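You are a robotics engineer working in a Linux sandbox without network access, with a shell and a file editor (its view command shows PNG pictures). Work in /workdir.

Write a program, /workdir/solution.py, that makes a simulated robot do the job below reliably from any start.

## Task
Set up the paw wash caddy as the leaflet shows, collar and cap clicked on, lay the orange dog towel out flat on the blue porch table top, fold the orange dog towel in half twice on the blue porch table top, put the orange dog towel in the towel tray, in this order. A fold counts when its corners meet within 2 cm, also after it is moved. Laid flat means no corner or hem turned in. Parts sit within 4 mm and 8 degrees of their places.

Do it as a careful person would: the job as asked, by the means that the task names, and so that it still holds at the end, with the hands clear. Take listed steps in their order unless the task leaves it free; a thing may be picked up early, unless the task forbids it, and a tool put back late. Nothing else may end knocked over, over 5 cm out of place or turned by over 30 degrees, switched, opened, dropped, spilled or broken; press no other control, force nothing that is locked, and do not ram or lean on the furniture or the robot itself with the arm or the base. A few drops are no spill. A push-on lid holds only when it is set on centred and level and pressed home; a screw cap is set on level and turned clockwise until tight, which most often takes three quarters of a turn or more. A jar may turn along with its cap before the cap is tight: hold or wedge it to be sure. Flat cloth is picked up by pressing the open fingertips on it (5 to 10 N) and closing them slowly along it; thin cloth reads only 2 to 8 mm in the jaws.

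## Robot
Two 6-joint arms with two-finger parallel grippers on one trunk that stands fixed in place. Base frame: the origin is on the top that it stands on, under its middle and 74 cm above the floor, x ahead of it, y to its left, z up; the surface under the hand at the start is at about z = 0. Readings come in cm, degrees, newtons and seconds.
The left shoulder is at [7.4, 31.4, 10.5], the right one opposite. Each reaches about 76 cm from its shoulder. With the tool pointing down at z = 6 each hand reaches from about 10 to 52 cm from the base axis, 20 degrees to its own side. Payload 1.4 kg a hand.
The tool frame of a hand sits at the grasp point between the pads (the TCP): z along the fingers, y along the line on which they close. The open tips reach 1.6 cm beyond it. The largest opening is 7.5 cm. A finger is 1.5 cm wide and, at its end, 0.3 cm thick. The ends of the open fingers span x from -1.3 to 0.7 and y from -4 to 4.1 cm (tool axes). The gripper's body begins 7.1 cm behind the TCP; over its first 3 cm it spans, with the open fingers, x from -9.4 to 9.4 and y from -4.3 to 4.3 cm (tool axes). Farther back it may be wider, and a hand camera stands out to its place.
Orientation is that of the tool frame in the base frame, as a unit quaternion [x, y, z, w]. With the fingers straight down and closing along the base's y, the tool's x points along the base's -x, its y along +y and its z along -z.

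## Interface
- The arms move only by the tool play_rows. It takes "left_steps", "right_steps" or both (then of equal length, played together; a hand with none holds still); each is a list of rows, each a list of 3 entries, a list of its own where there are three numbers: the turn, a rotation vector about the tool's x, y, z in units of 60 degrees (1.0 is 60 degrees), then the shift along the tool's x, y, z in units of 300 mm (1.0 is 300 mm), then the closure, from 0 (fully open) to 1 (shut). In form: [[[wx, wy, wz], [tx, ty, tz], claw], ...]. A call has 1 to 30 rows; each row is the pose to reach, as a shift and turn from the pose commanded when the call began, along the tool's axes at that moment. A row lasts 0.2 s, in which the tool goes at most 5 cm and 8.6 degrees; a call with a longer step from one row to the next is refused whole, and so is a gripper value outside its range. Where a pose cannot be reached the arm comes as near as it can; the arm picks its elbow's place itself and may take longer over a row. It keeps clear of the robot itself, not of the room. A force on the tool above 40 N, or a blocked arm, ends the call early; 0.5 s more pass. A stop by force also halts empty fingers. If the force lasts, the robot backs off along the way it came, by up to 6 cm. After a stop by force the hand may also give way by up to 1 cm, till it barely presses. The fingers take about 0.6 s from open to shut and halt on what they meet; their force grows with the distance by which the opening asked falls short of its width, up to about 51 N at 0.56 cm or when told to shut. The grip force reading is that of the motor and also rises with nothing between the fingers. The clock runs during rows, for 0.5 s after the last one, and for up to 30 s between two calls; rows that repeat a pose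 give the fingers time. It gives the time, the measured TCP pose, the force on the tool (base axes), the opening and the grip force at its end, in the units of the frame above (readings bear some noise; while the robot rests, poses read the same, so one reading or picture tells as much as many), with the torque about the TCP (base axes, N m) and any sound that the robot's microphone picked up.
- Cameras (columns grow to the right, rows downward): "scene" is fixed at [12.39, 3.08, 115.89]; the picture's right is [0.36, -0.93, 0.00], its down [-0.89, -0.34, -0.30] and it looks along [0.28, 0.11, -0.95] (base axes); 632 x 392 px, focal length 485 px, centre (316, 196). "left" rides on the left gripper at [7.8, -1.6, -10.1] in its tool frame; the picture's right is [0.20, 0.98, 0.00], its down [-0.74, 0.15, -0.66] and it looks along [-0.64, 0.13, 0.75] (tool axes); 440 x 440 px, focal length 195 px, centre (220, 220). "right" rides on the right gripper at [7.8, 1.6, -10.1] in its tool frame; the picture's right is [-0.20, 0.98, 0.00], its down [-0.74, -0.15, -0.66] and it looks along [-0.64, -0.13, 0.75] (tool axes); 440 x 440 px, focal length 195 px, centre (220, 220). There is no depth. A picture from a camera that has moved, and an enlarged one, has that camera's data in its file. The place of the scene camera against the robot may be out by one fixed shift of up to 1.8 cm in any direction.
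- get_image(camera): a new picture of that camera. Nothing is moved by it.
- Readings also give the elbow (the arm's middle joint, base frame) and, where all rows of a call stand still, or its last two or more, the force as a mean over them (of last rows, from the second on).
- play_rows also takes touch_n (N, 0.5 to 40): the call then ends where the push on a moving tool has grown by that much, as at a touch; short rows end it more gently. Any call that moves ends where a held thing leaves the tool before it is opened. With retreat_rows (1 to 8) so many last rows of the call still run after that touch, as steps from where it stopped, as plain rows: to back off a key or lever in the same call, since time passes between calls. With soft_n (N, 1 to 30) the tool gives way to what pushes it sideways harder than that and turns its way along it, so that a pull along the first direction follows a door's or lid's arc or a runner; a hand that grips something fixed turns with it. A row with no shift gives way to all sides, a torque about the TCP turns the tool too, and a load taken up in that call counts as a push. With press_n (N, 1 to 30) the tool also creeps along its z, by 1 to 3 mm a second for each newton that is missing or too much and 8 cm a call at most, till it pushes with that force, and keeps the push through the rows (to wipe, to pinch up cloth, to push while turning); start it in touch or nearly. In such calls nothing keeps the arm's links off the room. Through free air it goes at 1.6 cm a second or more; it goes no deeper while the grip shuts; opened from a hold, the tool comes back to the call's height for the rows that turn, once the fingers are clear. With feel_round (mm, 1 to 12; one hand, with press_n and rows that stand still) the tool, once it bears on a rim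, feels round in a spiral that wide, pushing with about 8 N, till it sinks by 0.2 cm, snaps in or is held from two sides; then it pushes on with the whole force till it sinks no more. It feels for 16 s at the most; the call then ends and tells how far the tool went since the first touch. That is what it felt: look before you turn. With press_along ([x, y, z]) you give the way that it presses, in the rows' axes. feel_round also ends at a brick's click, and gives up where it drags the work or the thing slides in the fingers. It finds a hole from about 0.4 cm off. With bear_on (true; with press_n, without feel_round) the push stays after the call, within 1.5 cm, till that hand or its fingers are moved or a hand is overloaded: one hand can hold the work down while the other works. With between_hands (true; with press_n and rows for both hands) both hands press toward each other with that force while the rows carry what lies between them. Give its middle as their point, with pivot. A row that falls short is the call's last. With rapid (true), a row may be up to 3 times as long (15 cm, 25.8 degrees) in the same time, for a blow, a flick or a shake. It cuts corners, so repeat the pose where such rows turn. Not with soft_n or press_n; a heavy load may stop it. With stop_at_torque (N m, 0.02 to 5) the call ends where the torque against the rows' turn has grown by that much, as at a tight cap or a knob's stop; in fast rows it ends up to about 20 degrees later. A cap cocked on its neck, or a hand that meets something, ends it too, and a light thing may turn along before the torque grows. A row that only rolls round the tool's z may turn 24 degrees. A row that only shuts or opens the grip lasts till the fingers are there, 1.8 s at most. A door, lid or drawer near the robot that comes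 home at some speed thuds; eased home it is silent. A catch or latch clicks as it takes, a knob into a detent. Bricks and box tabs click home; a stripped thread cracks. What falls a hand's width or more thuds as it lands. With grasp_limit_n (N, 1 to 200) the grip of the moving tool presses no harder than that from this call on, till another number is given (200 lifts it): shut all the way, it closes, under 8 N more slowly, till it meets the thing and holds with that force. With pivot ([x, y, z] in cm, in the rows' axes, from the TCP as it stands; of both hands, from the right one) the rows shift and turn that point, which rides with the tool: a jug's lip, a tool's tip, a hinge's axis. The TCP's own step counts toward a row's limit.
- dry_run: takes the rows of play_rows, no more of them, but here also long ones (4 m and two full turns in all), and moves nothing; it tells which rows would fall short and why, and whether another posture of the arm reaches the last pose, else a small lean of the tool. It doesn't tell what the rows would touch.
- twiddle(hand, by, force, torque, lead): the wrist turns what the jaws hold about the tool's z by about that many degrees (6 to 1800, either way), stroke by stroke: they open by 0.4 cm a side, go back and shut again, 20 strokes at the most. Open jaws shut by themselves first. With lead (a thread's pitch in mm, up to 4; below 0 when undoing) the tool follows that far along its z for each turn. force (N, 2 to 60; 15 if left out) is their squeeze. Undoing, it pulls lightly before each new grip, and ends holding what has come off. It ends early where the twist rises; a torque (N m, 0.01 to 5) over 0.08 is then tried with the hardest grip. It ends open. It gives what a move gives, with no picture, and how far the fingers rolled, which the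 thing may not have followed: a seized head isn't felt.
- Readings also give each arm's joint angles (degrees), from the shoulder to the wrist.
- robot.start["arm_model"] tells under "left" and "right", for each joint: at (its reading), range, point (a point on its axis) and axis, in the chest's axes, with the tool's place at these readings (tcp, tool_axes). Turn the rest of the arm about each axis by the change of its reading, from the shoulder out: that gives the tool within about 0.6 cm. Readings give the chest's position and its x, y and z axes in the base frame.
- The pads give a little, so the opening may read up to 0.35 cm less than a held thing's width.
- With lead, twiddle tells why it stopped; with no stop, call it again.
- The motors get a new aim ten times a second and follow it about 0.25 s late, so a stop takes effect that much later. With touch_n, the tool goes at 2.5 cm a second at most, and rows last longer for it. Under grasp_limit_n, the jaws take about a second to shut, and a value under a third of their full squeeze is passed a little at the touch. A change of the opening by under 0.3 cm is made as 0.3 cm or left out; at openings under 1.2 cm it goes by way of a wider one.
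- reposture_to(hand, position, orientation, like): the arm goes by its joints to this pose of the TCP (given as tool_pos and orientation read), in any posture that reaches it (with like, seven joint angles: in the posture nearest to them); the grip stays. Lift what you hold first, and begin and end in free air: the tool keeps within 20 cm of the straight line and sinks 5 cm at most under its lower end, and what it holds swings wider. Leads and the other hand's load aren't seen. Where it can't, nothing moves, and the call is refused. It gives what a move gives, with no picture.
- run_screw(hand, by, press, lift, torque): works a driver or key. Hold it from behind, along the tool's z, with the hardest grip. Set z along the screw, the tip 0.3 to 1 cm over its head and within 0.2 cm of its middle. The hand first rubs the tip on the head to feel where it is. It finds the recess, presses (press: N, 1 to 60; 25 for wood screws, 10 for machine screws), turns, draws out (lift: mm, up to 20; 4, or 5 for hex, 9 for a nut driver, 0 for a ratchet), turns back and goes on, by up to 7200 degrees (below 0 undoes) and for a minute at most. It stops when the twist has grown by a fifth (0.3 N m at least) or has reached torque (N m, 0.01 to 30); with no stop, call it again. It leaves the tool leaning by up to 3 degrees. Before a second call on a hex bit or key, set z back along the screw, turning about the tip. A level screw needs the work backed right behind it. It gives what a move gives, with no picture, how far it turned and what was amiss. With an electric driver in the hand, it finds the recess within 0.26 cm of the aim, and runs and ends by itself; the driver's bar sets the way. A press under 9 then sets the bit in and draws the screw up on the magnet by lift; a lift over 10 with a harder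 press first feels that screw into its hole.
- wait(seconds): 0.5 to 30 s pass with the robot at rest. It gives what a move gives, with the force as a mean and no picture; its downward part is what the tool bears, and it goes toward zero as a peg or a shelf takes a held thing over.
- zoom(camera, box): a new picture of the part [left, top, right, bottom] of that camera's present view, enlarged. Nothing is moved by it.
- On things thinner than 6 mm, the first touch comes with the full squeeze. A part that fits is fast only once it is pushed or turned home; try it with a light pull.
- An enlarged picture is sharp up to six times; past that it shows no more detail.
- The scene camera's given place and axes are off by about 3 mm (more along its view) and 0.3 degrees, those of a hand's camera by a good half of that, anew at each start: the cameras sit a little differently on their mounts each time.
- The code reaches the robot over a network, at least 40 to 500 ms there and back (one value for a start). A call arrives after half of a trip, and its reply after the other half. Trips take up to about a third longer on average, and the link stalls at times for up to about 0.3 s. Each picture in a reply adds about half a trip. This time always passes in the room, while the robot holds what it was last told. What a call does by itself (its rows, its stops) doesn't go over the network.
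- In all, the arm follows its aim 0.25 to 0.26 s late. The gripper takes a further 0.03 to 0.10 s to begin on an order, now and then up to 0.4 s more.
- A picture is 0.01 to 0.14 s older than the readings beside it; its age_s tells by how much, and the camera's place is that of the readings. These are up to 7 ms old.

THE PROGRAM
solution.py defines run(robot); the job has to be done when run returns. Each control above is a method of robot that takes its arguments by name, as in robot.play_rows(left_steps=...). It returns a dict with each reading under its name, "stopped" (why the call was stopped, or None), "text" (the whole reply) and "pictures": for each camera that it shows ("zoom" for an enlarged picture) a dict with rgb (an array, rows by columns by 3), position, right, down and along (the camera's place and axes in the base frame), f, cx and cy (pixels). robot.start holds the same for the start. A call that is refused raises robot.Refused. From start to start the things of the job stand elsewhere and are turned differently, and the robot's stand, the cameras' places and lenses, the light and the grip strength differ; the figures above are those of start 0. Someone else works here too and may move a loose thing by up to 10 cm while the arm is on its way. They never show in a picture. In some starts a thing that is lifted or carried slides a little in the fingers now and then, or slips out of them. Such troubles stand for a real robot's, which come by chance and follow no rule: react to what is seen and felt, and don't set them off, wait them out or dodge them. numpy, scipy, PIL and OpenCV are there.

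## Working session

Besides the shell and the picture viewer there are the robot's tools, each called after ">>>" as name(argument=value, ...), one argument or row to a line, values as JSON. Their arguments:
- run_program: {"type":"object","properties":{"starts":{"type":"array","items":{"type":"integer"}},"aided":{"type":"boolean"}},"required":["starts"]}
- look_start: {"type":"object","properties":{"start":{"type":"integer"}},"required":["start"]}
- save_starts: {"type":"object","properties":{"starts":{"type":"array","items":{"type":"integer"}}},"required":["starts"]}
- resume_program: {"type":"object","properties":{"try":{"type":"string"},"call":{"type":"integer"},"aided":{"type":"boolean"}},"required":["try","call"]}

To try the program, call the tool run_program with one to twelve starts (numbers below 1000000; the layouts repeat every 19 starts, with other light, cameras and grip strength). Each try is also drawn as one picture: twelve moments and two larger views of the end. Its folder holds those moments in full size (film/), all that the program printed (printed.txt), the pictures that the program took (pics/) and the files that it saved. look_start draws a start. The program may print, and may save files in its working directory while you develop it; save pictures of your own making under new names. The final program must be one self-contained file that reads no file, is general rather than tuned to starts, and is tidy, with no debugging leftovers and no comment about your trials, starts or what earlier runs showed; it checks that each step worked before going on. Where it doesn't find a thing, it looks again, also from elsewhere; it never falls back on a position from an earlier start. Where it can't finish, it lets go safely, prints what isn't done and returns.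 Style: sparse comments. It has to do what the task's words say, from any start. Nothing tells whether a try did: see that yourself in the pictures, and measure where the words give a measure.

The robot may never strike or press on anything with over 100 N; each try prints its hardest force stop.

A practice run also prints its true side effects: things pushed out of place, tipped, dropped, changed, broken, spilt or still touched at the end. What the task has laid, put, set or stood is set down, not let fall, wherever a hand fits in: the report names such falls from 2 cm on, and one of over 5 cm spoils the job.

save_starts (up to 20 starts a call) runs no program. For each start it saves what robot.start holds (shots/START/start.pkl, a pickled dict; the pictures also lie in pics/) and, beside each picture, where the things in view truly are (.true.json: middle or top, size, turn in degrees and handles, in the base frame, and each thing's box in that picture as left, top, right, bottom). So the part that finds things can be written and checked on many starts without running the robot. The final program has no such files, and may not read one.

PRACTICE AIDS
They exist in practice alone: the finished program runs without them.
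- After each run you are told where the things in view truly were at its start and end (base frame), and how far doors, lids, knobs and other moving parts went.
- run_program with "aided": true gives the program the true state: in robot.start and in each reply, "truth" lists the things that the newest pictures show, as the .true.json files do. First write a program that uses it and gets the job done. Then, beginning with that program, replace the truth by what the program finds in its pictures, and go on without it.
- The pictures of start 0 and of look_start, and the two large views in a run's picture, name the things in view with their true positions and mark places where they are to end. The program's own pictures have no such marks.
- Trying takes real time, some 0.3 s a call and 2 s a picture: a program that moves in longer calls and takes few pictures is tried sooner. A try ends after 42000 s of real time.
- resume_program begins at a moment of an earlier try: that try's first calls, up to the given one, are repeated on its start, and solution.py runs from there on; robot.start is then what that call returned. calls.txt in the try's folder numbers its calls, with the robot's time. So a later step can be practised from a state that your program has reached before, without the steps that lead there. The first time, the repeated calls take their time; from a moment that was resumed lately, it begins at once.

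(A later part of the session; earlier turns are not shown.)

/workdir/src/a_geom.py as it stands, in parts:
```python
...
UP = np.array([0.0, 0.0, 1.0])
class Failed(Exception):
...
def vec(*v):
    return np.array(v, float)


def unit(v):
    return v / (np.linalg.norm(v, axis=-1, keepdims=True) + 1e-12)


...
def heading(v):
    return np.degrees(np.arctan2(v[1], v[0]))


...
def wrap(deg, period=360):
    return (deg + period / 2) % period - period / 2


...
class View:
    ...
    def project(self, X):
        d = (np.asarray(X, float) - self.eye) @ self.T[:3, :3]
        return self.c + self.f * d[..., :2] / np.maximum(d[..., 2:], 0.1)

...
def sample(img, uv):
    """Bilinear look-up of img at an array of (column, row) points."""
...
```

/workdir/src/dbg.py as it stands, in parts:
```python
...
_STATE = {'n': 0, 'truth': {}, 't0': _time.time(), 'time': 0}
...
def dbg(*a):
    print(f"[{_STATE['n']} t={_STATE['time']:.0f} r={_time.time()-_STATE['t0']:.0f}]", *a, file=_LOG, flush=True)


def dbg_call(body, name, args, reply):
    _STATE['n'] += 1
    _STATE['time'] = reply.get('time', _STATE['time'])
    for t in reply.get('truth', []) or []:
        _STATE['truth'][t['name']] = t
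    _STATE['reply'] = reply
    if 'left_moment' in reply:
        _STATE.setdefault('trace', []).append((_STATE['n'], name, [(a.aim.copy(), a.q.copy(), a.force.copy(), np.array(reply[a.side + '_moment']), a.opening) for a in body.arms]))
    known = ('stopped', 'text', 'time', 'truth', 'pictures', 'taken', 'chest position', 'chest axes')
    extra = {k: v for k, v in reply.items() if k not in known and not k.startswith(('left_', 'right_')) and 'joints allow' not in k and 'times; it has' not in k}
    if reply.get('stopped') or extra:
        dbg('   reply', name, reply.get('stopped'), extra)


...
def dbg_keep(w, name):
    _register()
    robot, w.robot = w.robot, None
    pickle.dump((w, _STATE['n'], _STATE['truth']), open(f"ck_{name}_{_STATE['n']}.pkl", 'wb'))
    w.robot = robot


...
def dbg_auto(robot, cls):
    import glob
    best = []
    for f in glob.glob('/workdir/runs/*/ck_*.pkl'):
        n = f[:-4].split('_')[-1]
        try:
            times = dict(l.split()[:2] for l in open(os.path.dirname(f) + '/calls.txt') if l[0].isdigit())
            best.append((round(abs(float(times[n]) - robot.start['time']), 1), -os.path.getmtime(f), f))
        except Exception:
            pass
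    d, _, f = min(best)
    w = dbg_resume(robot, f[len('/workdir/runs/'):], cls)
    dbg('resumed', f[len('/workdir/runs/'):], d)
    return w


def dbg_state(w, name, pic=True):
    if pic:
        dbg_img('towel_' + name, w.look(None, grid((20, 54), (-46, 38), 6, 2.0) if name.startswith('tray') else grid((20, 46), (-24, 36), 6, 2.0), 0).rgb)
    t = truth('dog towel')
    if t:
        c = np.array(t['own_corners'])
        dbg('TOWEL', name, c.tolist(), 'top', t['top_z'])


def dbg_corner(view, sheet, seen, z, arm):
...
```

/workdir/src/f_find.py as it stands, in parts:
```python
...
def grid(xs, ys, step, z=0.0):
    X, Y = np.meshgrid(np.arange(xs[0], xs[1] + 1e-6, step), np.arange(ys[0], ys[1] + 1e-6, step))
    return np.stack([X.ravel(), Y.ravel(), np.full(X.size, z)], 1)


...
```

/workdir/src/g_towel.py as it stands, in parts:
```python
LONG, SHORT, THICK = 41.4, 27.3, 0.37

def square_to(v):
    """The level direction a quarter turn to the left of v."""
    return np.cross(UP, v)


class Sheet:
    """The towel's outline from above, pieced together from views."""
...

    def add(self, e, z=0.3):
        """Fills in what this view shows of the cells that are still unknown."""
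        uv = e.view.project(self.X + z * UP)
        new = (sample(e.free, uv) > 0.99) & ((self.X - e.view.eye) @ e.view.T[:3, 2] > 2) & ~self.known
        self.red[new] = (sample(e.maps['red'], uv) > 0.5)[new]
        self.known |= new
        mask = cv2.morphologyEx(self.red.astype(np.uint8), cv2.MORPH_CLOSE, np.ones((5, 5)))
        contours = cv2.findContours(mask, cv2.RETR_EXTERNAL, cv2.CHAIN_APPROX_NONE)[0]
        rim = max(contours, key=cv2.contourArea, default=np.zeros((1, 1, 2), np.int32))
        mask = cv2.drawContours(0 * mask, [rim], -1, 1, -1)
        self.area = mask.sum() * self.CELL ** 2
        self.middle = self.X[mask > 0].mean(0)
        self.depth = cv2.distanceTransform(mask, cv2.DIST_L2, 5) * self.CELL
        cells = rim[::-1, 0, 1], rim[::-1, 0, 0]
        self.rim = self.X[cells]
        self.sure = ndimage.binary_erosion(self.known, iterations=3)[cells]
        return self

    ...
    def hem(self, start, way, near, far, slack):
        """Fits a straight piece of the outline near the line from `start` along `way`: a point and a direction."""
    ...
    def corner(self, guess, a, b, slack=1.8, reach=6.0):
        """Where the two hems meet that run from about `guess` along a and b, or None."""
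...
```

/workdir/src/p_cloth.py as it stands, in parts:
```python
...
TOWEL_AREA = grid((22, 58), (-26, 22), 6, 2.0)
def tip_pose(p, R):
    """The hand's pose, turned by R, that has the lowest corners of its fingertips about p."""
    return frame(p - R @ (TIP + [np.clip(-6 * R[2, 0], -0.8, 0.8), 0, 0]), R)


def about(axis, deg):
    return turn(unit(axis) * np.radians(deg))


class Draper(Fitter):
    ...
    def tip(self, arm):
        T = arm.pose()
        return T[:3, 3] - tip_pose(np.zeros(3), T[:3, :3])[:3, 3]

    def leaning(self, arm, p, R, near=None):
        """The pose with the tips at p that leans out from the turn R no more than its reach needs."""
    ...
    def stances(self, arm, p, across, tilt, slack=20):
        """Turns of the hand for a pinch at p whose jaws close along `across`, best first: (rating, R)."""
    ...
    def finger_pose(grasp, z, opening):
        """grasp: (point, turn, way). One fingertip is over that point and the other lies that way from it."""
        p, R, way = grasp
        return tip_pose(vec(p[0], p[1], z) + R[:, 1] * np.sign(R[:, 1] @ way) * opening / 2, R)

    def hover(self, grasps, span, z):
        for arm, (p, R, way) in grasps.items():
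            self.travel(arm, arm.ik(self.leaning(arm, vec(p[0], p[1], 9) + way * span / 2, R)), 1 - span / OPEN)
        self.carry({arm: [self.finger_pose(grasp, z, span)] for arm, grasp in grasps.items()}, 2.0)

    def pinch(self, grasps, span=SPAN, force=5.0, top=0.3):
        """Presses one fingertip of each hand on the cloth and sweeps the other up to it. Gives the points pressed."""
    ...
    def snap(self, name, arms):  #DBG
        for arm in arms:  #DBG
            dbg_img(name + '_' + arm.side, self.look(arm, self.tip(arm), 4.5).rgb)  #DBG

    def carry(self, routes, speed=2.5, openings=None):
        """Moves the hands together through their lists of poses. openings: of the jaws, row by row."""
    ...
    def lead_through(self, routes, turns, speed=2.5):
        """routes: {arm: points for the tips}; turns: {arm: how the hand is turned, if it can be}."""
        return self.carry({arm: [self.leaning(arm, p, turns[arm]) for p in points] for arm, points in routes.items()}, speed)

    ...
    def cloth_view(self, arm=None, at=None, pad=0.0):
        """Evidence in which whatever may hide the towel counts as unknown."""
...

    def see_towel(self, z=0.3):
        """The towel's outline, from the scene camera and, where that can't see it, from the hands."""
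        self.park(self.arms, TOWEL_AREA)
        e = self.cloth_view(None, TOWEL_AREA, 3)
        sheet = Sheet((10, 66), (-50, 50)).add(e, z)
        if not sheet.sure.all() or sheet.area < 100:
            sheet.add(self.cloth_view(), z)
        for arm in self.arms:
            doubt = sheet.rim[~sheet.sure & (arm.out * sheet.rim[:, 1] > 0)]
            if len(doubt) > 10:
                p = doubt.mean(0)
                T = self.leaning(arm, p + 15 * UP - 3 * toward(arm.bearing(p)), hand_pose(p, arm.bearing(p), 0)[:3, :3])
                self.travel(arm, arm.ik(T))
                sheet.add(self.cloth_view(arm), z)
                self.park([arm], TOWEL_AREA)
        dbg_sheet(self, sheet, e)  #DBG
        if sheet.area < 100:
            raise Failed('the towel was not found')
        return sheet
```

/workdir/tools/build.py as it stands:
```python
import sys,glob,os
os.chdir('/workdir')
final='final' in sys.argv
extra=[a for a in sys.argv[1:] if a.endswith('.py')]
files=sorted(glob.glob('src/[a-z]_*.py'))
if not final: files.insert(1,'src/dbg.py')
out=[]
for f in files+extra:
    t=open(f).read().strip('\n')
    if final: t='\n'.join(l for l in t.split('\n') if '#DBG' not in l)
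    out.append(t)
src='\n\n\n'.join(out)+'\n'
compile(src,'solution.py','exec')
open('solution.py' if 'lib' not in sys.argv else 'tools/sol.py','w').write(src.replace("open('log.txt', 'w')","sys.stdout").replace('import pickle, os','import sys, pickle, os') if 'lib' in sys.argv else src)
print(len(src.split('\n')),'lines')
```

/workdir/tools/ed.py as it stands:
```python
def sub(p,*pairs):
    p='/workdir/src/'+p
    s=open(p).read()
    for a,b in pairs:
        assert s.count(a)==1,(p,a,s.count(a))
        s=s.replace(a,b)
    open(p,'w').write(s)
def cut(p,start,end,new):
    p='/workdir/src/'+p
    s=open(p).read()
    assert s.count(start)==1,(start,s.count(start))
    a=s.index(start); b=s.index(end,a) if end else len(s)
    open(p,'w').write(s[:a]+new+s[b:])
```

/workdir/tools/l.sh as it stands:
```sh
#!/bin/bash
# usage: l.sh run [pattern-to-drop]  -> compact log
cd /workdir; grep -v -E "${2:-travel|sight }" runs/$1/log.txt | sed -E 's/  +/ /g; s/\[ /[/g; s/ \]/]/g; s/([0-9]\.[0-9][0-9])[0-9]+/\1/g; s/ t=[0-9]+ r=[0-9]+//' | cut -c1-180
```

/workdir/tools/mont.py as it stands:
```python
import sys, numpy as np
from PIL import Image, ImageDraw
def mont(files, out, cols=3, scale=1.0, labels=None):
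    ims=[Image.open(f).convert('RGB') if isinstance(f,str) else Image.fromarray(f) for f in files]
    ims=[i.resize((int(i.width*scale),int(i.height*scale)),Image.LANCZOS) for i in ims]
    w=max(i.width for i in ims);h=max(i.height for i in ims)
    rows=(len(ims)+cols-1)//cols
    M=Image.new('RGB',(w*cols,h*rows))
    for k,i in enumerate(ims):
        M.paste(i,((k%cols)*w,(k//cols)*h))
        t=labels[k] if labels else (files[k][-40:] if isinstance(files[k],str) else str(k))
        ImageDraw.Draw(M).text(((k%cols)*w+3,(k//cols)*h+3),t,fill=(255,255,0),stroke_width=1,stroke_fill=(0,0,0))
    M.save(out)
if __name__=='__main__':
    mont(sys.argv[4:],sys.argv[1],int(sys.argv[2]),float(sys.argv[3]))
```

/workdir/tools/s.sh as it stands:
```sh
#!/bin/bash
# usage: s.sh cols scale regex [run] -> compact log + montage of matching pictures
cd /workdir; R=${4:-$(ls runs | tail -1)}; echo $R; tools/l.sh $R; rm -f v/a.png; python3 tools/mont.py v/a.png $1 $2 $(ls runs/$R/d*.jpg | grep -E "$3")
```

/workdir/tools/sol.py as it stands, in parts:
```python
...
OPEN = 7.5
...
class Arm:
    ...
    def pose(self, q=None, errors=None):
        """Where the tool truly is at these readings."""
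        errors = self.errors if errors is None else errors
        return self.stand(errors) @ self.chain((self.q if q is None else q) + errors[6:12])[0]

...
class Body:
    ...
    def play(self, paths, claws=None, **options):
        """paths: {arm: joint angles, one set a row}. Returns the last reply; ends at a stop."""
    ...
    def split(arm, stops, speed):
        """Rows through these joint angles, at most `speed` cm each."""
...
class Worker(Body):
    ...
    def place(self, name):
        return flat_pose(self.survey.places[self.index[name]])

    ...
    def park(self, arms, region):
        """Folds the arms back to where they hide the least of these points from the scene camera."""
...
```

View /workdir/v/a.png

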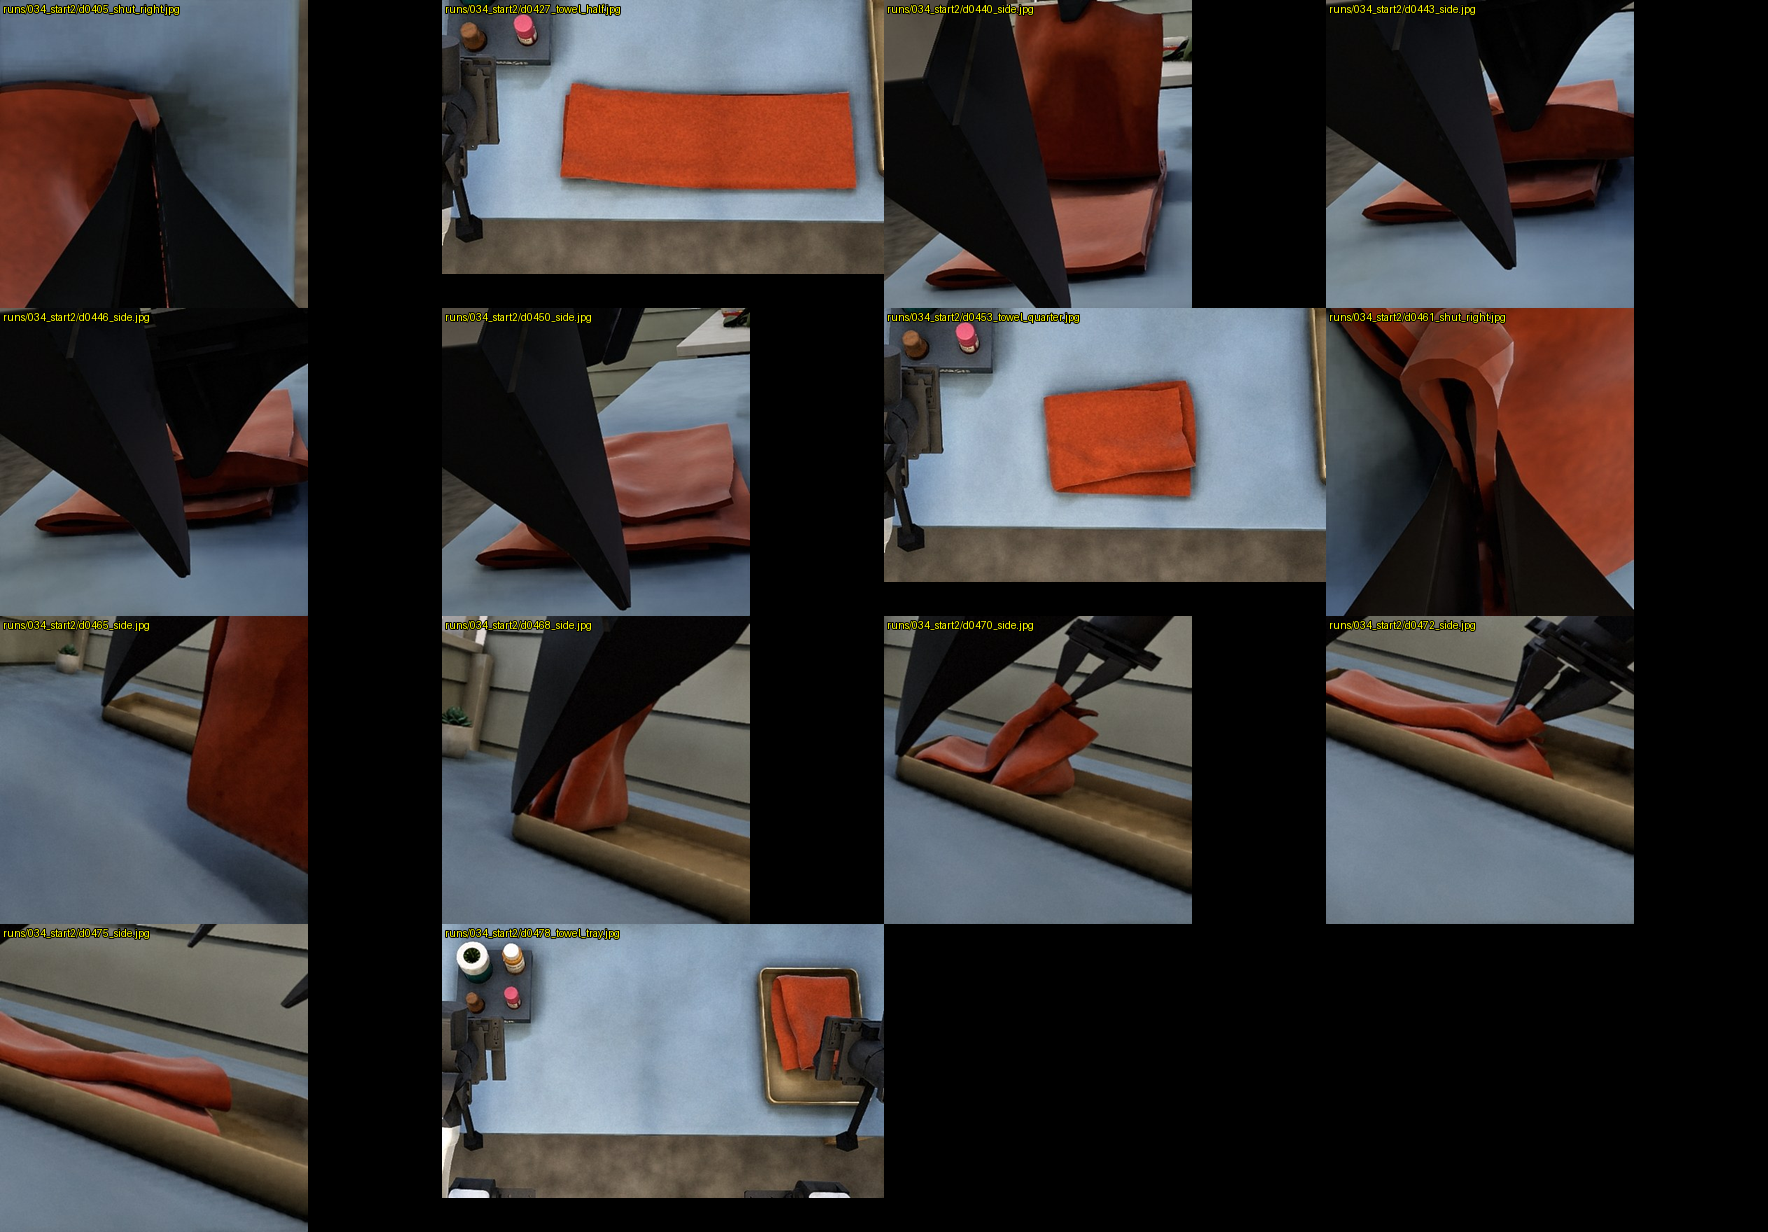

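```bash
cd /workdir; python3 tools/mont.py v/a.png 4 0.7 $(ls runs/034_start2/d*.jpg | grep -E 'down_left|off_left|430_corner|456_corner'); sed -n '417,424p' runs/034_start2/calls.txt; sed -n '417,422p' runs/031_start2/calls.txt; grep -n "travel" runs/034_start2/log.txt | sed -n 5,8p
```

```text
417 647.4 s play_rows
418 648.2 s play_rows
419 648.4 s zoom
420 648.6 s zoom
421 650.4 s play_rows
422 652.3 s play_rows
423 652.6 s zoom
424 652.8 s zoom
417 647.8 s play_rows
418 647.9 s zoom
419 648.3 s zoom
420 650.2 s play_rows
421 652.0 s play_rows
422 652.2 s zoom
22:[424 t=652 r=81] travel left [30.01 30.   22.  ] height None room 6.8 2.0
23:[425 t=657 r=83] travel right [ 21.42 -37.18  22.  ] height None room 6.5 2.0
25:[427 t=662 r=87] travel left [32.63 20.08 10.54] height None room 2.9 2.0
34:[437 t=675 r=110] travel right [ 42. -20.   9.] height None room 1.9 1.7
```

View /workdir/v/a.png

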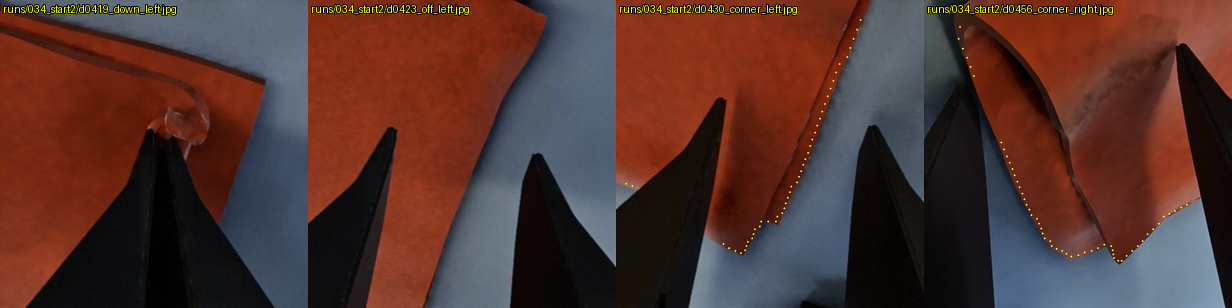

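```bash
cd /workdir; python3 - <<'EOF'
import sys; sys.path.insert(0,'tools')
from ed import *
sub('g_towel.py',('''    def add(self, e, z=0.3):
        """Fills in what this view shows of the cells that are still unknown."""
        uv = e.view.project(self.X + z * UP)
        new = (sample(e.free, uv) > 0.99) & ((self.X - e.view.eye) @ e.view.T[:3, 2] > 2) & ~self.known
        self.red[new] = (sample(e.maps['red'], uv) > 0.5)[new]
''','''    def add(self, e, layers=1):
        """Fills in what this view shows of the cells that are still unknown."""
        uv = np.array([e.view.project(self.X + z * UP) for z in (0.1, LAYER * layers - 0.1)])
        new = (sample(e.free, uv).min(0) > 0.99) & ((self.X - e.view.eye) @ e.view.T[:3, 2] > 2) & ~self.known
        self.red[new] = (sample(e.maps['red'], uv).min(0) > 0.5)[new]
'''),("LONG, SHORT, THICK = 41.4, 27.3, 0.37","LONG, SHORT, LAYER = 41.4, 27.3, 0.6"))
sub('p_cloth.py',("see_towel(self, z=0.3)","see_towel(self, layers=1)"),(".add(e, z)",".add(e, layers)"),("self.cloth_view(), z)","self.cloth_view(), layers)"),("self.cloth_view(arm), z)","self.cloth_view(arm), layers)"),
('''        """grasp: (point, turn, way). One fingertip is over that point and the other lies that way from it."""
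        p, R, way = grasp
        return tip_pose(vec(p[0], p[1], z) + R[:, 1] * np.sign(R[:, 1] @ way) * opening / 2, R)
''','''        """grasp: (point, turn, way). One fingertip is over that point; the other lies that way, not under the top."""
        p, R, way = grasp
        jaw = R[:, 1] * np.sign(R[:, 1] @ way) * opening
        return tip_pose(vec(p[0], p[1], max(z, -jaw[2])) + jaw / 2, R)
'''))
sub('dbg.py',("    extra = {k: v for k, v in reply.items() if k not in known","    known += ('stops so far',)\n    extra = {k: v for k, v in reply.items() if k not in known"))
EOF
grep -n THICK src/*.py
cat > src/r_fold.py <<'EOF'
# For one, two and four layers: how far from the hem the cloth is pinned, the hand's tilt, and the opening.
SCOOPS = {1: (2.4, 13, 3.6), 2: (3.3, 17, 4.4), 4: (5.0, 25, 6.2)}


class Folder(Spreader):
    """Folds the flat towel, near hem onto far hem and left end onto right end, and puts it away."""

    def sight_corner(self, arm, guess, a, b, layers, slack=1.8):
        """The corner whose hems run along a and b, as a camera has it; the guess if it doesn't show."""
        sheet = Sheet(guess[0] + vec(-10, 10), guess[1] + vec(-10, 10))
        sheet.red = ((sheet.X - guess) @ a > 0) & ((sheet.X - guess) @ b > 0)
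        e = self.cloth_view(arm, guess + 2 * (a + b), 4 + slack)
        seen = sheet.add(e, layers).corner(guess, a, b, slack)
        dbg('corner', arm and arm.side, guess[:2], None if seen is None else (seen - guess)[:2], 'tip', arm and self.tip(arm))  #DBG
        dbg_corner(e.view, sheet, seen, 0.3 * layers, arm)  #DBG
        return guess if seen is None else seen

    def take_hem(self, corners, inward, along, inset, layers):
        """Scoops up a hem beside its corners. Gives each hold as its distances from that hem and the next."""
        depth, tilt, span = SCOOPS[layers]

        def grasps():
            return {arm: (c + depth * inward + inset * along[arm], turns[arm], -inward) for arm, c in corners.items()}

        turns = {}
        for arm, c in corners.items():
            options = self.stances(arm, c + inset * along[arm], -inward, tilt)
            if not options:
                raise Failed(f'the {arm.side} hand cannot reach the hem')
            turns[arm] = options[0][1]
        self.hover(grasps(), span, 2.5 if layers == 1 else 7)
        corners = {arm: self.sight_corner(arm, c, inward, along[arm], layers) for arm, c in corners.items()}
        self.carry({arm: [self.finger_pose(grasp, 1.5 + layers * LAYER, span)] for arm, grasp in grasps().items()}, 2.0)
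        pressed = self.pinch(grasps(), span, 4.0, 0.25 * layers)
        holds = {arm: np.array([inward, along[arm]]) @ (pressed[arm] - corners[arm]) for arm in corners}
        dbg('holds', *holds.values())  #DBG
        self.snap('shut', corners)  #DBG
        dbg_state(self, 'shut', False)  #DBG
        return holds, turns

    def drop_hem(self, arms, way, layers):
        """Lets a held hem fall that way; the fingers leave the cloth before the hand moves aside."""
        span, turns = SCOOPS[layers][2] + 0.6, {arm: arm.pose()[:3, :3] for arm in arms}
        self.snap('down', arms)  #DBG
        dbg_state(self, 'down', False)  #DBG
        self.play({arm: [arm.aim] * 2 for arm in arms}, {arm: 1 - (0.8 + 0.4 * layers) / OPEN for arm in arms})
        self.carry({arm: [self.leaning(arm, self.tip(arm) + d * way + z * UP, turns[arm]) for d, z in ((0.3, 0.7), (span / 2, 1.5))]
                    for arm in arms}, 0.8, span * vec(0.5, 0.7, 0.85, 1))
        self.lead_through({arm: [self.tip(arm) + z * UP for z in (3, 8)] for arm in arms}, turns, 2.0)

    def place_tips(self, goals, turns, speed=1.0):
        """Brings the tips to these points and makes up for what they fall short."""
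        aims = dict(goals)
        for attempt in range(2):
            self.lead_through({arm: [p] for arm, p in aims.items()}, turns, speed)
            off = {arm: goals[arm] - self.tip(arm) for arm in goals}
            dbg('placed', *off.values())  #DBG
            if max(np.linalg.norm(d[:2]) for d in off.values()) < 0.3:
                break
            aims = {arm: aims[arm] + 0.6 * np.clip(off[arm], -1, 1) for arm in goals}

    @staticmethod
    def axes(C):
        """The ways from the near side to the far one, and from the right end to the left one."""
        v = unit(C[0] + C[1] - C[2] - C[3])
        return np.cross(v, UP), v

    def fold_across(self, C):
        left, right = self.arms
        u, v = self.axes(C)
        along = {arm: -arm.out * v for arm in self.arms}
        holds, turns = self.take_hem({left: C[0], right: C[3]}, u, along, 2.4, 1)
        half = (np.linalg.norm(C[0] - C[3]) - holds[left][1] - holds[right][1]) / 2 + P['taut']
        middle = (self.tip(left) + self.tip(right)) / 2 * [1, 1, 0]
        stops = [middle + 3 * UP, self.home + P['H'] * UP, self.home + 13 * UP]
        self.lead_through({arm: [c + arm.out * half * v for c in stops] for arm in self.arms}, turns, 2.0)
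        far = {arm: self.home + P['reach'] * u + arm.out * LONG / 2 * v for arm in self.arms}

        def look(slack):
            for arm in self.arms:
                far[arm] = self.sight_corner(arm, far[arm], -u, along[arm], 1, slack)

        def arc(arm, angle, more=0.0):
            """The tips' place on the way round the crease, from 90 degrees over it to 0 on the far hem."""
            a, b = holds[arm]
            radius, t = SHORT / 2 - a + more, np.radians(angle)
            return (far[arm] + (radius * np.cos(t) - SHORT / 2) * u + (b - P['taut']) * along[arm]
                    + (radius * np.sin(t) + 0.8) * UP + P['shift1'] * v)

        look(4.0)
        self.lead_through({arm: [arc(arm, t, P['more1']) for t in (90, 75, 60, 45)] for arm in self.arms}, turns, 1.5)
        look(1.8)
        turns = {arm: about(v, SCOOPS[1][1] + 10) @ turns[arm] for arm in self.arms}
        self.lead_through({arm: [arc(arm, t, P['over1']) for t in (30, 15)] for arm in self.arms}, turns, 1.5)
        look(1.2)
        self.place_tips({arm: arc(arm, 0, P['over1']) + 0.3 * UP for arm in self.arms}, turns)
        self.drop_hem(self.arms, u, 1)

    def fold_along(self, C):
        arm = self.left
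        u, v = self.axes(C)
        holds, turns = self.take_hem({arm: C[1]}, -v, {arm: -u}, P['b2'], 2)
        a, b = holds[arm]
        start = self.tip(arm) * [1, 1, 0]
        slide = P['end2'] - C[2, 1]
        self.lead_through({arm: [start + 2 * v + 2 * UP, start + slide * v + 3 * UP]}, turns, 2.0)
        end = self.sight_corner(None, C[2] + slide * v, v, -u, 2, 3.5)
        dbg_state(self, 'drag', False)  #DBG
        v = unit((self.tip(arm) - end + b * u) * [1, 1, 0])
        u = np.cross(v, UP)

        def route(steps):
            return {arm: [end + (a - P['over2'] + d) * v - b * u + (h + 1.9) * UP for d, h in steps]}

        self.lead_through(route(P['up2']), turns, 2.0)
        end = self.sight_corner(arm, end, v, -u, 2, 2.0)
        turns = {arm: about(u, SCOOPS[2][1] + 10) @ turns[arm]}
        self.lead_through(route(P['down2']), turns, 1.5)
        self.place_tips({arm: route([(0, 0)])[arm][0]}, turns)
        self.drop_hem([arm], -v, 2)

    def stow(self, C):
        """Takes the folded towel by its open end, turns it a quarter and lays it in the tray."""
        arm = self.right
        u, v = self.axes(C)
        holds, turns = self.take_hem({arm: C[2]}, v, {arm: -u}, P['b3'], 4)
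        a, b = holds[arm]
        tray = self.place('tray')
        w = tray[:3, 0] * np.sign(tray[0, 0])
        goal = tray[:3, 3] + (a - 10.3) * w + (b - 7) * square_to(w)
        start, swing = self.tip(arm) * [1, 1, 0], wrap(heading(w) - heading(v))
        self.lead_through({arm: [start + 3 * UP, start - 2 * v + 12 * UP, start - 4 * v + P['hang'] * UP]}, turns, 2.0)
        dbg_state(self, 'hang', False)  #DBG
        over = goal + 14 * w + P['hang'] * UP
        here = self.tip(arm)
        self.carry({arm: [self.leaning(arm, here + t * (over - here), about(UP, t * swing) @ turns[arm]) for t in (0.25, 0.5, 0.75, 1)]}, 2.0)
        turns = {arm: about(UP, swing) @ turns[arm]}
        self.lead_through({arm: [goal + d * w + (h + 2.0) * UP for d, h in P['lay']]}, turns, 1.5)
        self.drop_hem([arm], -w, 4)
EOF
cat >> src/dbg.py <<'EOF'
        if name[:4] in ('half', 'quar', 'tray'):
            d = c[:, :2]
            dbg('   A-B', d[0] - d[1], 'D-C', d[3] - d[2], *(('B-C', d[1] - d[2], 'A-D', d[0] - d[3], 'max', np.linalg.norm(d[:, None] - d, axis=2).max().round(2)) if name[:4] != 'half' else ()))
EOF
python3 - <<'EOF'
s=open('/workdir/src/dbg.py').read()
i=s.index("        if name[:4] in ('half'")
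tail=s[i:]; s=s[:i]
k="        dbg('TOWEL', name, c.tolist(), 'top', t['top_z'])\n"
s=s.replace(k,k+tail)
open('/workdir/src/dbg.py','w').write(s)
EOF
cat > /tmp/exp.py <<'EOF'
P=dict(taut=0.2,H=17.5,reach=16,shift1=-1.0,more1=0.3,over1=0.3,
       b2=4.2,end2=-4,over2=1.0,up2=[(33,6),(26,12.5),(18,15.5),(12,13)],down2=[(7,9.3),(3,5.3),(1,2.5)],
       b3=5.0,hang=21,lay=[(14,16),(11,13),(7,8),(3,3),(0,0)])
def run(robot):
    w=dbg_auto(robot,Folder)
    for step,n,name in ((w.fold_across,1,'half'),(w.fold_along,2,'quarter'),(w.stow,4,'tray')):
        C=w.see_towel(n).corners(); dbg('C',C[:,:2].round(1).tolist(),np.linalg.norm(C-np.roll(C,1,0),axis=1))
        step(C)
        w.park(w.arms,TOWEL_AREA if n<4 else grid((26,54),(-45,-25),4)); dbg_state(w,name); dbg_keep(w,name)
EOF
python3 tools/build.py /tmp/exp.py
```

```text
2243 lines
```

>>> resume_program(
  try="030_start2",
  call=390,
  aided=true,
)

```text
start 2: the program ran to its end; ended at 737 s after 83 calls; force stops 0; side effects: none; picture: runs/035_start2/film.png
truly, at the start (base frame, cm): paw washer middle [25.9, 12.1, 4.1], turned 2.0 degrees; paw soap middle [31.5, 32.7, 5.0], turned 131.0 degrees; paw balm stick middle [37.3, 16.5, 3.8], turned 30.0 degrees; mud brush middle [45.9, 17.1, 3.5], turned 145.0 degrees; bristle liner middle [24.3, 31.6, 4.5], turned 85.0 degrees; splash collar middle [53.5, 45.2, 1.4], turned 125.0 degrees; balm cap middle [40.5, 58.3, 1.1], turned -74.0 degrees; orange dog towel middle [39.3, -4.0, 2.3], its own corners [[42.2, -6.6, 0.4], [51.3, -1.4, 0.3], [44.8, -5.9, 2.0], [25.8, -17.2, 1.2]], 27% lying open; blue porch table top top [57.5, 0.0, 0.0], turned -180.0 degrees; tray top [40.0, -35.0, 0.4], turned -90.0 degrees; towel tray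 middle [40.0, -35.0, 1.5], turned -90.0 degrees; paw wash caddy middle [50.0, 29.5, 1.5], turned -90.0 degrees
truly, at the end (base frame, cm): paw washer middle [53.1, 32.8, 4.6], turned 42.0 degrees; paw soap middle [54.1, 25.2, 5.5], turned 119.0 degrees; paw balm stick middle [46.1, 25.2, 4.3], turned 47.0 degrees; mud brush middle [45.4, 33.0, 4.0], turned 167.0 degrees; bristle liner middle [53.0, 32.8, 5.4], turned 48.0 degrees; splash collar middle [53.1, 32.8, 8.9], turned 110.0 degrees; balm cap middle [46.1, 25.2, 7.5], turned -120.0 degrees; orange dog towel middle [43.1, -34.5, 2.2], its own corners [[32.0, -39.2, 1.1], [32.2, -39.5, 2.0], [44.9, -42.6, 1.0], [35.5, -41.7, 0.9]], 25% lying open; blue porch table top top [57.5, 0.0, 0.0], turned -180.0 degrees; tray top [40.0, -35.0, 0.4], turned -90.0 degrees; paw wash caddy middle [50.0, 29.5, 1.5], turned -90.0 degrees; towel tray middle [40.0, -35.0, 1.5], turned -90.0 degrees
```

```bash
cd /workdir; tools/s.sh 5 0.6 'quarter|half|tray|shut|down'
```

```text
035_start2
[390] resumed 030_start2/ck_spread_390.pkl 0.0
[393] towel [[22.2, 19.3, 0.4], [48.7, 20.6, 0.3], [50.1, -21.1, 0.3], [22.5, -20.9, 0.3]] open 0.99 top 1.2
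[393] C [[22.4, 19.7], [49.3, 21.2], [50.5, -20.8], [23.0, -20.4]] [40.16 26.91 42.05 27.52]
[397] corner left [22.45 19.75] [-0.13 0.09] tip [22.87 17.48 1.92]
[399] corner right [22.95 -20.41] [-0.17 -0.42] tip [23.29 -18.26 2.01]
[402] pressed [-0.26 0.12 0.87 9.8] [-0.22 -0.11 0.79 10.7]
[403] shut [-1. 0.21 0.24 0.62 19.7] [-0.74 -0.41 0.35 0.34 54.9]
[404] grip 0.31 0.25
[404] holds [2.14 2.28] [2.18 2.3]
[406] TOWEL shut [[23.7, 19.0, 0.6], [48.6, 20.4, 0.3], [49.4, -21.2, 0.3], [24.4, -21.2, 2.0]] top 2.0
[408] corner left [38.33 19.91] [1.02 0.59] tip [22.28 16.96 12.64]
[409] corner right [39.17 -21.48] [1.51 -0.33] tip [22.99 -19.13 13.17]
[411] corner left [39.34 20.51] [-0.13 -0.17] tip [33.85 17.25 8.89]
[412] corner right [40.68 -21.81] [0.45 0.31] tip [35.16 -20.58 8.78]
[414] corner left [39.21 20.34] [-0.18 0.01] tip [37.15 17.24 3.76]
[415] corner right [41.12 -21.5] [-0.25 0.06] tip [39.14 -20.35 3.72]
[416] placed [0.17 -0.09 -0.35] [-0.3 -0.1 -0.54]
[417] placed [0.1 -0.08 -0.26] [-0.33 -0.03 -0.28]
[419] TOWEL down [[36.6, 18.6, 1.0], [38.7, 19.0, 0.3], [40.8, -21.3, 0.3], [39.3, -22.4, 2.2]] top 2.3
[425] TOWEL half [[37.8, 18.6, 1.2], [37.8, 19.4, 0.3], [40.4, -21.6, 0.3], [40.2, -22.5, 1.4]] top 2.2
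[425] A-B [0. -0.8] D-C [-0.2 -0.9]
[428] towel [[37.8, 18.6, 1.2], [37.8, 19.4, 0.3], [40.4, -21.6, 0.3], [40.2, -22.5, 1.4]] open 0.51 top 2.2
[428] C [[25.4, 18.8], [38.0, 20.0], [40.4, -22.1], [26.8, -22.1]] [40.89 12.61 42.19 13.67]
[431] corner left [38.01 19.99] [-0.5 -0.16] tip [33.72 18.67 6.37]
[434] pressed [-0.15 0.13 1.35 7.8]
[435] shut [-0.27 0.79 0.45 0.59 29.6]
[436] grip 0.56
[436] holds [3.17 4.34]
[437] TOWEL shut [[37.6, 18.0, 3.1], [36.1, 19.2, 0.4], [40.7, -21.0, 0.3], [40.5, -21.9, 1.4]] top 3.2
[439] corner None [39.61 -4.02] None tip None
[439] TOWEL drag [[36.8, 35.9, 5.4], [35.3, 37.1, 2.7], [43.9, -2.4, 0.3], [43.8, -3.2, 1.3]] top 5.5
[441] corner left [39.61 -4.02] None tip [34.02 10.07 14.59]
[443] placed [0.23 -0.24 -0.5]
[444] placed [0.02 0.08 -0.41]
[445] TOWEL down [[39.8, -2.3, 5.3], [38.1, -0.1, 3.7], [44.0, -2.4, 0.3], [43.9, -3.3, 1.4]] top 5.3
[451] TOWEL quarter [[40.8, -6.0, 1.5], [40.1, -5.1, 2.6], [44.0, -2.4, 0.3], [43.9, -3.3, 1.4]] top 3.6
[451] A-B [0.7 -0.9] D-C [-0.1 -0.9] B-C [-3.9 -2.7] A-D [-3.1 -2.7] max 4.82
[454] towel [[40.8, -6.0, 1.5], [40.1, -5.1, 2.6], [44.0, -2.4, 0.3], [43.9, -3.3, 1.4]] open 0.29 top 3.6
[454] C [[27.9, 15.3], [41.6, 16.5], [44.2, -5.2], [29.1, -4.8]] [20.09 13.69 21.86 15.06]
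[457] corner right [44.19 -5.18] [-0.44 -0.13] tip [38.85 -3.61 5.64]
[460] pressed [-0.1 -0.22 2.7 7.3]
[461] shut [0.05 -0.44 1.43 0.65 34.9]
[462] grip 0.65
[462] holds [4.79 5.12]
[463] TOWEL shut [[40.1, -2.6, 3.6], [40.1, -2.6, 4.3], [43.5, -2.4, 0.3], [43.0, -3.1, 2.1]] top 4.3
[464] TOWEL hang [[41.2, -6.7, 22.6], [41.1, -6.7, 23.3], [45.9, -18.5, 6.5], [44.7, -7.2, 19.9]] top 23.3
[467] TOWEL down [[34.1, -38.4, 4.6], [34.1, -39.0, 5.2], [44.9, -42.6, 1.0], [35.0, -41.5, 1.0]] top 5.2
[473] TOWEL tray [[32.0, -39.2, 1.1], [32.2, -39.5, 2.0], [44.9, -42.6, 1.0], [35.5, -41.7, 0.9]] top 4.8
[473] A-B [-0.2 0.3] D-C [-9.4 0.9] B-C [-12.7 3.1] A-D [-3.5 2.5] max 13.34
```

View /workdir/v/a.png

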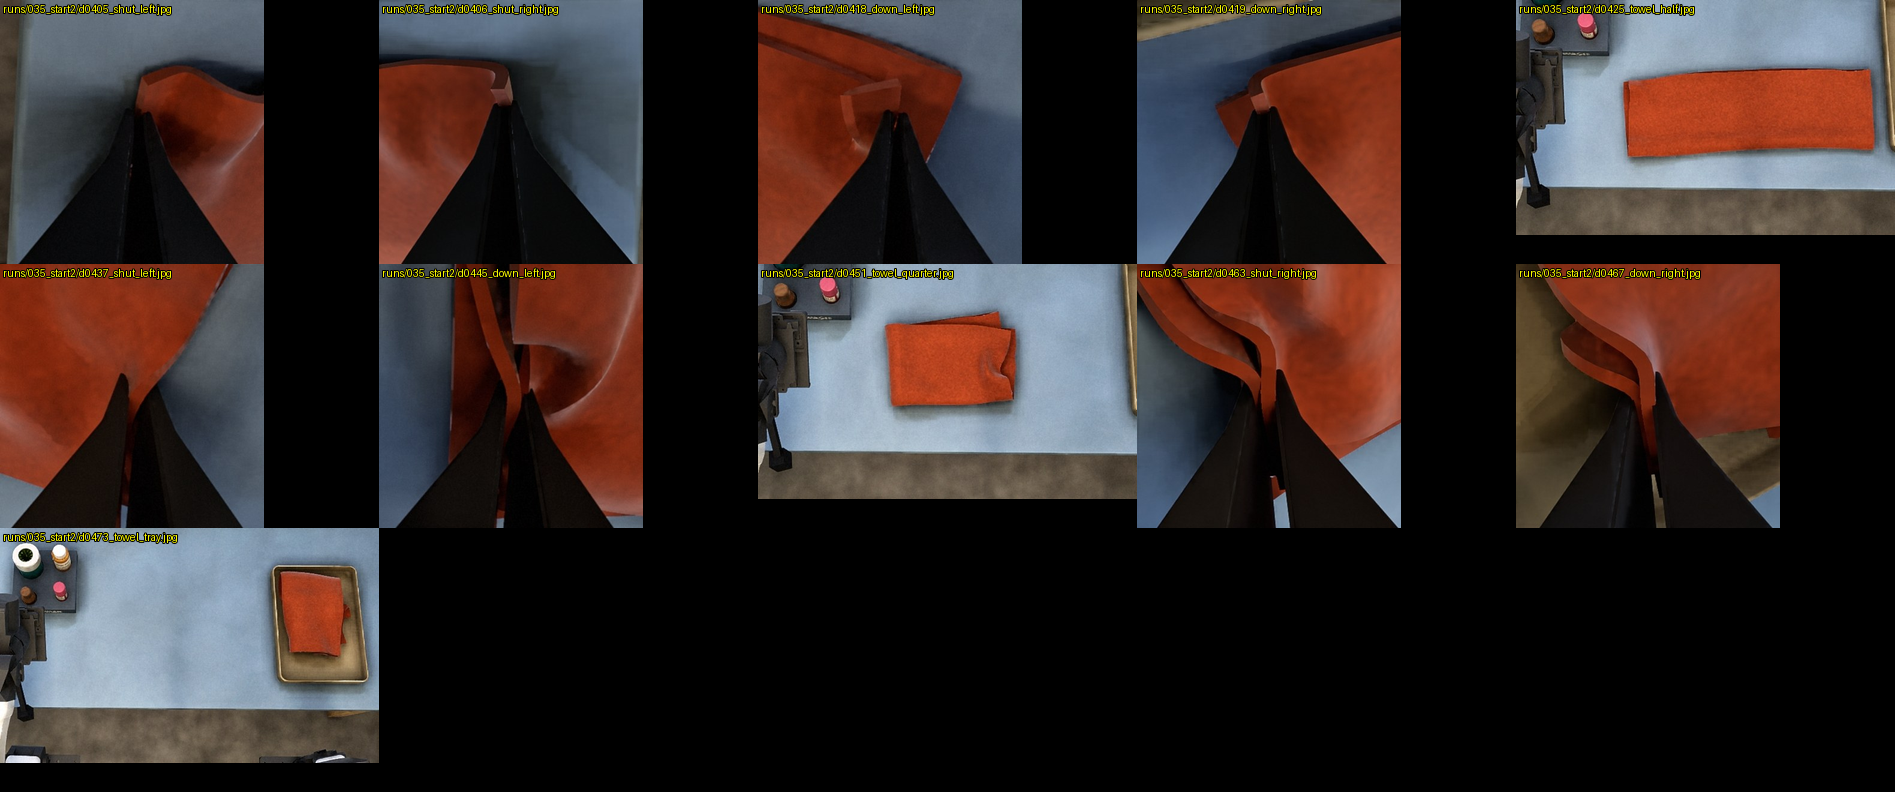

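```bash
cd /workdir; python3 - <<'EOF'
import sys; sys.path.insert(0,'tools')
from ed import *
cut('r_fold.py',"    def sight_corner(","    def take_hem(",'''    def sight_corner(self, arm, guess, a, b, layers, slack=2.5):
        """The corner whose hems run along about a and b, as a camera has it, or None."""
        size = vec(-8 - slack, 8 + slack)
        sheet = Sheet(guess[0] + size, guess[1] + size)
        sheet.red = ((sheet.X - guess) @ a > 0) & ((sheet.X - guess) @ b > 0)
        e = self.cloth_view(arm, guess + 2 * (a + b), 4 + slack)
        rim = sheet.add(e, layers).rim[sheet.sure]
        rim = rim[np.linalg.norm(rim - guess, axis=1) < slack]
        seen = sheet.corner(rim[np.argmin(rim @ (a + b))], a, b) if len(rim) else None
        dbg('corner', arm and arm.side, guess[:2], None if seen is None else (seen - guess)[:2], 'tip', arm and self.tip(arm))  #DBG
        dbg_corner(e.view, sheet, seen, 0.3 * layers, arm)  #DBG
        return seen

    def refine(self, arm, guess, *how):
        seen = self.sight_corner(arm, guess, *how)
        return guess if seen is None else seen

''')
sub('r_fold.py',("{arm: self.sight_corner(arm, c, inward","{arm: self.refine(arm, c, inward"),
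("far[arm] = self.sight_corner(","far[arm] = self.refine("),
("look(4.0)","look(6.0)"),("look(1.8)","look(2.5)"),("look(1.2)","look(1.5)"),
("""        end = self.sight_corner(None, C[2] + slide * v, v, -u, 2, 3.5)
""","""        end = self.refine(None, C[2] + slide * v + 2 * u, v, -u, 2, 7)
"""),
("end = self.sight_corner(arm, end, v, -u, 2, 2.0)","end = self.refine(arm, end, v, -u, 2)"),
("1: (2.4, 13, 3.6)","1: (2.4, 17, 3.5)"))
EOF
cat > /tmp/exp.py <<'EOF'
P=dict(taut=0.2,H=17.5,reach=16,shift1=-1.0,more1=0.3,over1=0.3,
       b2=4.8,end2=-4,over2=1.0,up2=[(33,6),(26,12.5),(18,15.5),(12,13)],down2=[(7,9.3),(3,5.3),(1,2.5)],
       b3=5.0,hang=21,lay=[(14,16),(11,13),(7,8),(3,3),(0,0)])
def run(robot):
    w=dbg_auto(robot,Folder)
    steps=((w.fold_across,1,'half'),(w.fold_along,2,'quarter'),(w.stow,4,'tray'))
    for step,n,name in steps[{'half':1,'quarter':2}.get(_STATE['from'],0):]:
        C=w.see_towel(n).corners(); dbg('C',C[:,:2].round(1).tolist(),np.linalg.norm(C-np.roll(C,1,0),axis=1))
        step(C)
        w.park(w.arms,TOWEL_AREA if n<4 else grid((26,54),(-45,-25),4)); dbg_state(w,name); dbg_keep(w,name)
EOF
python3 - <<'EOF'
import sys; sys.path.insert(0,'/workdir/tools')
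from ed import *
sub('dbg.py',("    dbg('resumed',","    _STATE['from'] = os.path.basename(f).split('_')[1]\n    dbg('resumed',"))
EOF
python3 tools/build.py /tmp/exp.py
```

```text
2252 lines
```

>>> resume_program(
  try="035_start2",
  call=425,
  aided=true,
)

```text
start 2: the program ran to its end; ended at 737 s after 48 calls; force stops 0; side effects: none; picture: runs/036_start2/film.png
truly, at the start (base frame, cm): paw washer middle [25.9, 12.1, 4.1], turned 2.0 degrees; paw soap middle [31.5, 32.7, 5.0], turned 131.0 degrees; paw balm stick middle [37.3, 16.5, 3.8], turned 30.0 degrees; mud brush middle [45.9, 17.1, 3.5], turned 145.0 degrees; bristle liner middle [24.3, 31.6, 4.5], turned 85.0 degrees; splash collar middle [53.5, 45.2, 1.4], turned 125.0 degrees; balm cap middle [40.5, 58.3, 1.1], turned -74.0 degrees; orange dog towel middle [39.3, -4.0, 2.3], its own corners [[42.2, -6.6, 0.4], [51.3, -1.4, 0.3], [44.8, -5.9, 2.0], [25.8, -17.2, 1.2]], 27% lying open; blue porch table top top [57.5, 0.0, 0.0], turned -180.0 degrees; tray top [40.0, -35.0, 0.4], turned -90.0 degrees; towel tray middle [40.0, -35.0, 1.5], turned -90.0 degrees; paw wash caddy middle [50.0, 29.5, 1.5], turned -90.0 degrees
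truly, at the end (base frame, cm): paw washer middle [53.1, 32.8, 4.6], turned 42.0 degrees; paw soap middle [54.1, 25.2, 5.5], turned 119.0 degrees; paw balm stick middle [46.1, 25.2, 4.3], turned 47.0 degrees; mud brush middle [45.4, 33.0, 4.0], turned 167.0 degrees; bristle liner middle [53.0, 32.8, 5.4], turned 48.0 degrees; splash collar middle [53.1, 32.8, 8.9], turned 110.0 degrees; balm cap middle [46.1, 25.2, 7.5], turned -120.0 degrees; orange dog towel middle [42.3, -36.3, 2.3], its own corners [[30.7, -41.9, 0.7], [32.2, -42.3, 1.6], [48.1, -38.2, 0.7], [31.8, -40.0, 0.7]], 25% lying open; blue porch table top top [57.5, 0.0, 0.0], turned -180.0 degrees; tray top [40.0, -35.0, 0.4], turned -90.0 degrees; paw wash caddy middle [50.0, 29.5, 1.5], turned -90.0 degrees; towel tray middle [40.0, -35.0, 1.5], turned -90.0 degrees
```

```bash
cd /workdir; tools/s.sh 5 0.6 'quarter|half|tray|shut|down|corner'
```

```text
036_start2
[425] resumed 035_start2/ck_half_425.pkl 0.0
[428] towel [[37.8, 18.6, 1.2], [37.8, 19.4, 0.3], [40.4, -21.6, 0.3], [40.2, -22.5, 1.4]] open 0.51 top 2.2
[428] C [[25.4, 18.8], [38.0, 20.0], [40.4, -22.1], [26.8, -22.1]] [40.88 12.6 42.16 13.67]
[431] corner left [38. 19.98] [-0.47 -0.2] tip [33.1 18.7 6.36]
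[434] pressed [-0.12 0.13 1.35 9.]
[435] shut [-0.32 0.61 0.6 0.56 31.]
[436] grip 0.53
[436] holds [3.16 4.91]
[437] TOWEL shut [[37.2, 18.1, 2.7], [35.8, 19.2, 0.3], [40.6, -21.3, 0.3], [40.4, -22.1, 1.3]] top 3.2
[439] corner None [41.61 -3.93] [1.63 0.73] tip None
[439] TOWEL drag [[36.4, 35.9, 5.0], [35.2, 37.0, 2.3], [43.1, -2.8, 0.3], [43.0, -3.6, 1.3]] top 5.3
[441] corner left [43.24 -3.19] [-0.16 -0.27] tip [35.73 10.14 14.61]
[443] placed [0.22 -0.25 -0.53]
[444] placed [0.1 -0.17 -0.48]
[445] TOWEL down [[42.8, -1.7, 5.3], [41.2, 0.5, 3.4], [43.1, -3.1, 0.3], [43.0, -4.0, 1.4]] top 5.3
[451] TOWEL quarter [[44.3, -4.5, 1.5], [43.8, -3.7, 2.6], [43.1, -2.5, 0.3], [43.1, -3.3, 0.7]] top 4.1
[451] A-B [0.5 -0.8] D-C [0. -0.8] B-C [0.7 -1.2] A-D [1.2 -1.2] max 2.33
[454] towel [[44.3, -4.5, 1.5], [43.8, -3.7, 2.6], [43.1, -2.5, 0.3], [43.1, -3.3, 0.7]] open 0.28 top 4.1
[454] C [[28.1, 14.6], [41.5, 17.3], [44.3, -4.1], [29.7, -4.4]] [19.07 13.66 21.55 14.63]
[457] corner right [44.34 -4.08] [-0.19 -0.07] tip [38.96 -2.59 5.76]
[460] pressed [-0.11 -0.22 2.7 7.]
[461] shut [-0.04 -0.45 1.52 0.78 48.6]
[462] grip 0.78
[462] holds [4.79 5.13]
[463] TOWEL shut [[43.5, -2.4, 2.2], [43.2, -1.5, 5.1], [42.4, -2.5, 0.3], [40.6, -2.2, 0.9]] top 5.7
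[464] TOWEL hang [[44.8, -6.5, 21.1], [44.2, -5.7, 24.1], [50.8, -10.0, 4.5], [42.0, -6.4, 19.3]] top 24.1
[467] TOWEL down [[33.1, -41.6, 2.0], [33.7, -41.8, 5.7], [48.1, -38.2, 0.7], [33.4, -38.3, 0.9]] top 6.0
[473] TOWEL tray [[30.7, -41.9, 0.7], [32.2, -42.3, 1.6], [48.1, -38.2, 0.7], [31.8, -40.0, 0.7]] top 5.1
[473] A-B [-1.5 0.4] D-C [-16.3 -1.8] B-C [-15.9 -4.1] A-D [-1.1 -1.9] max 17.79
```

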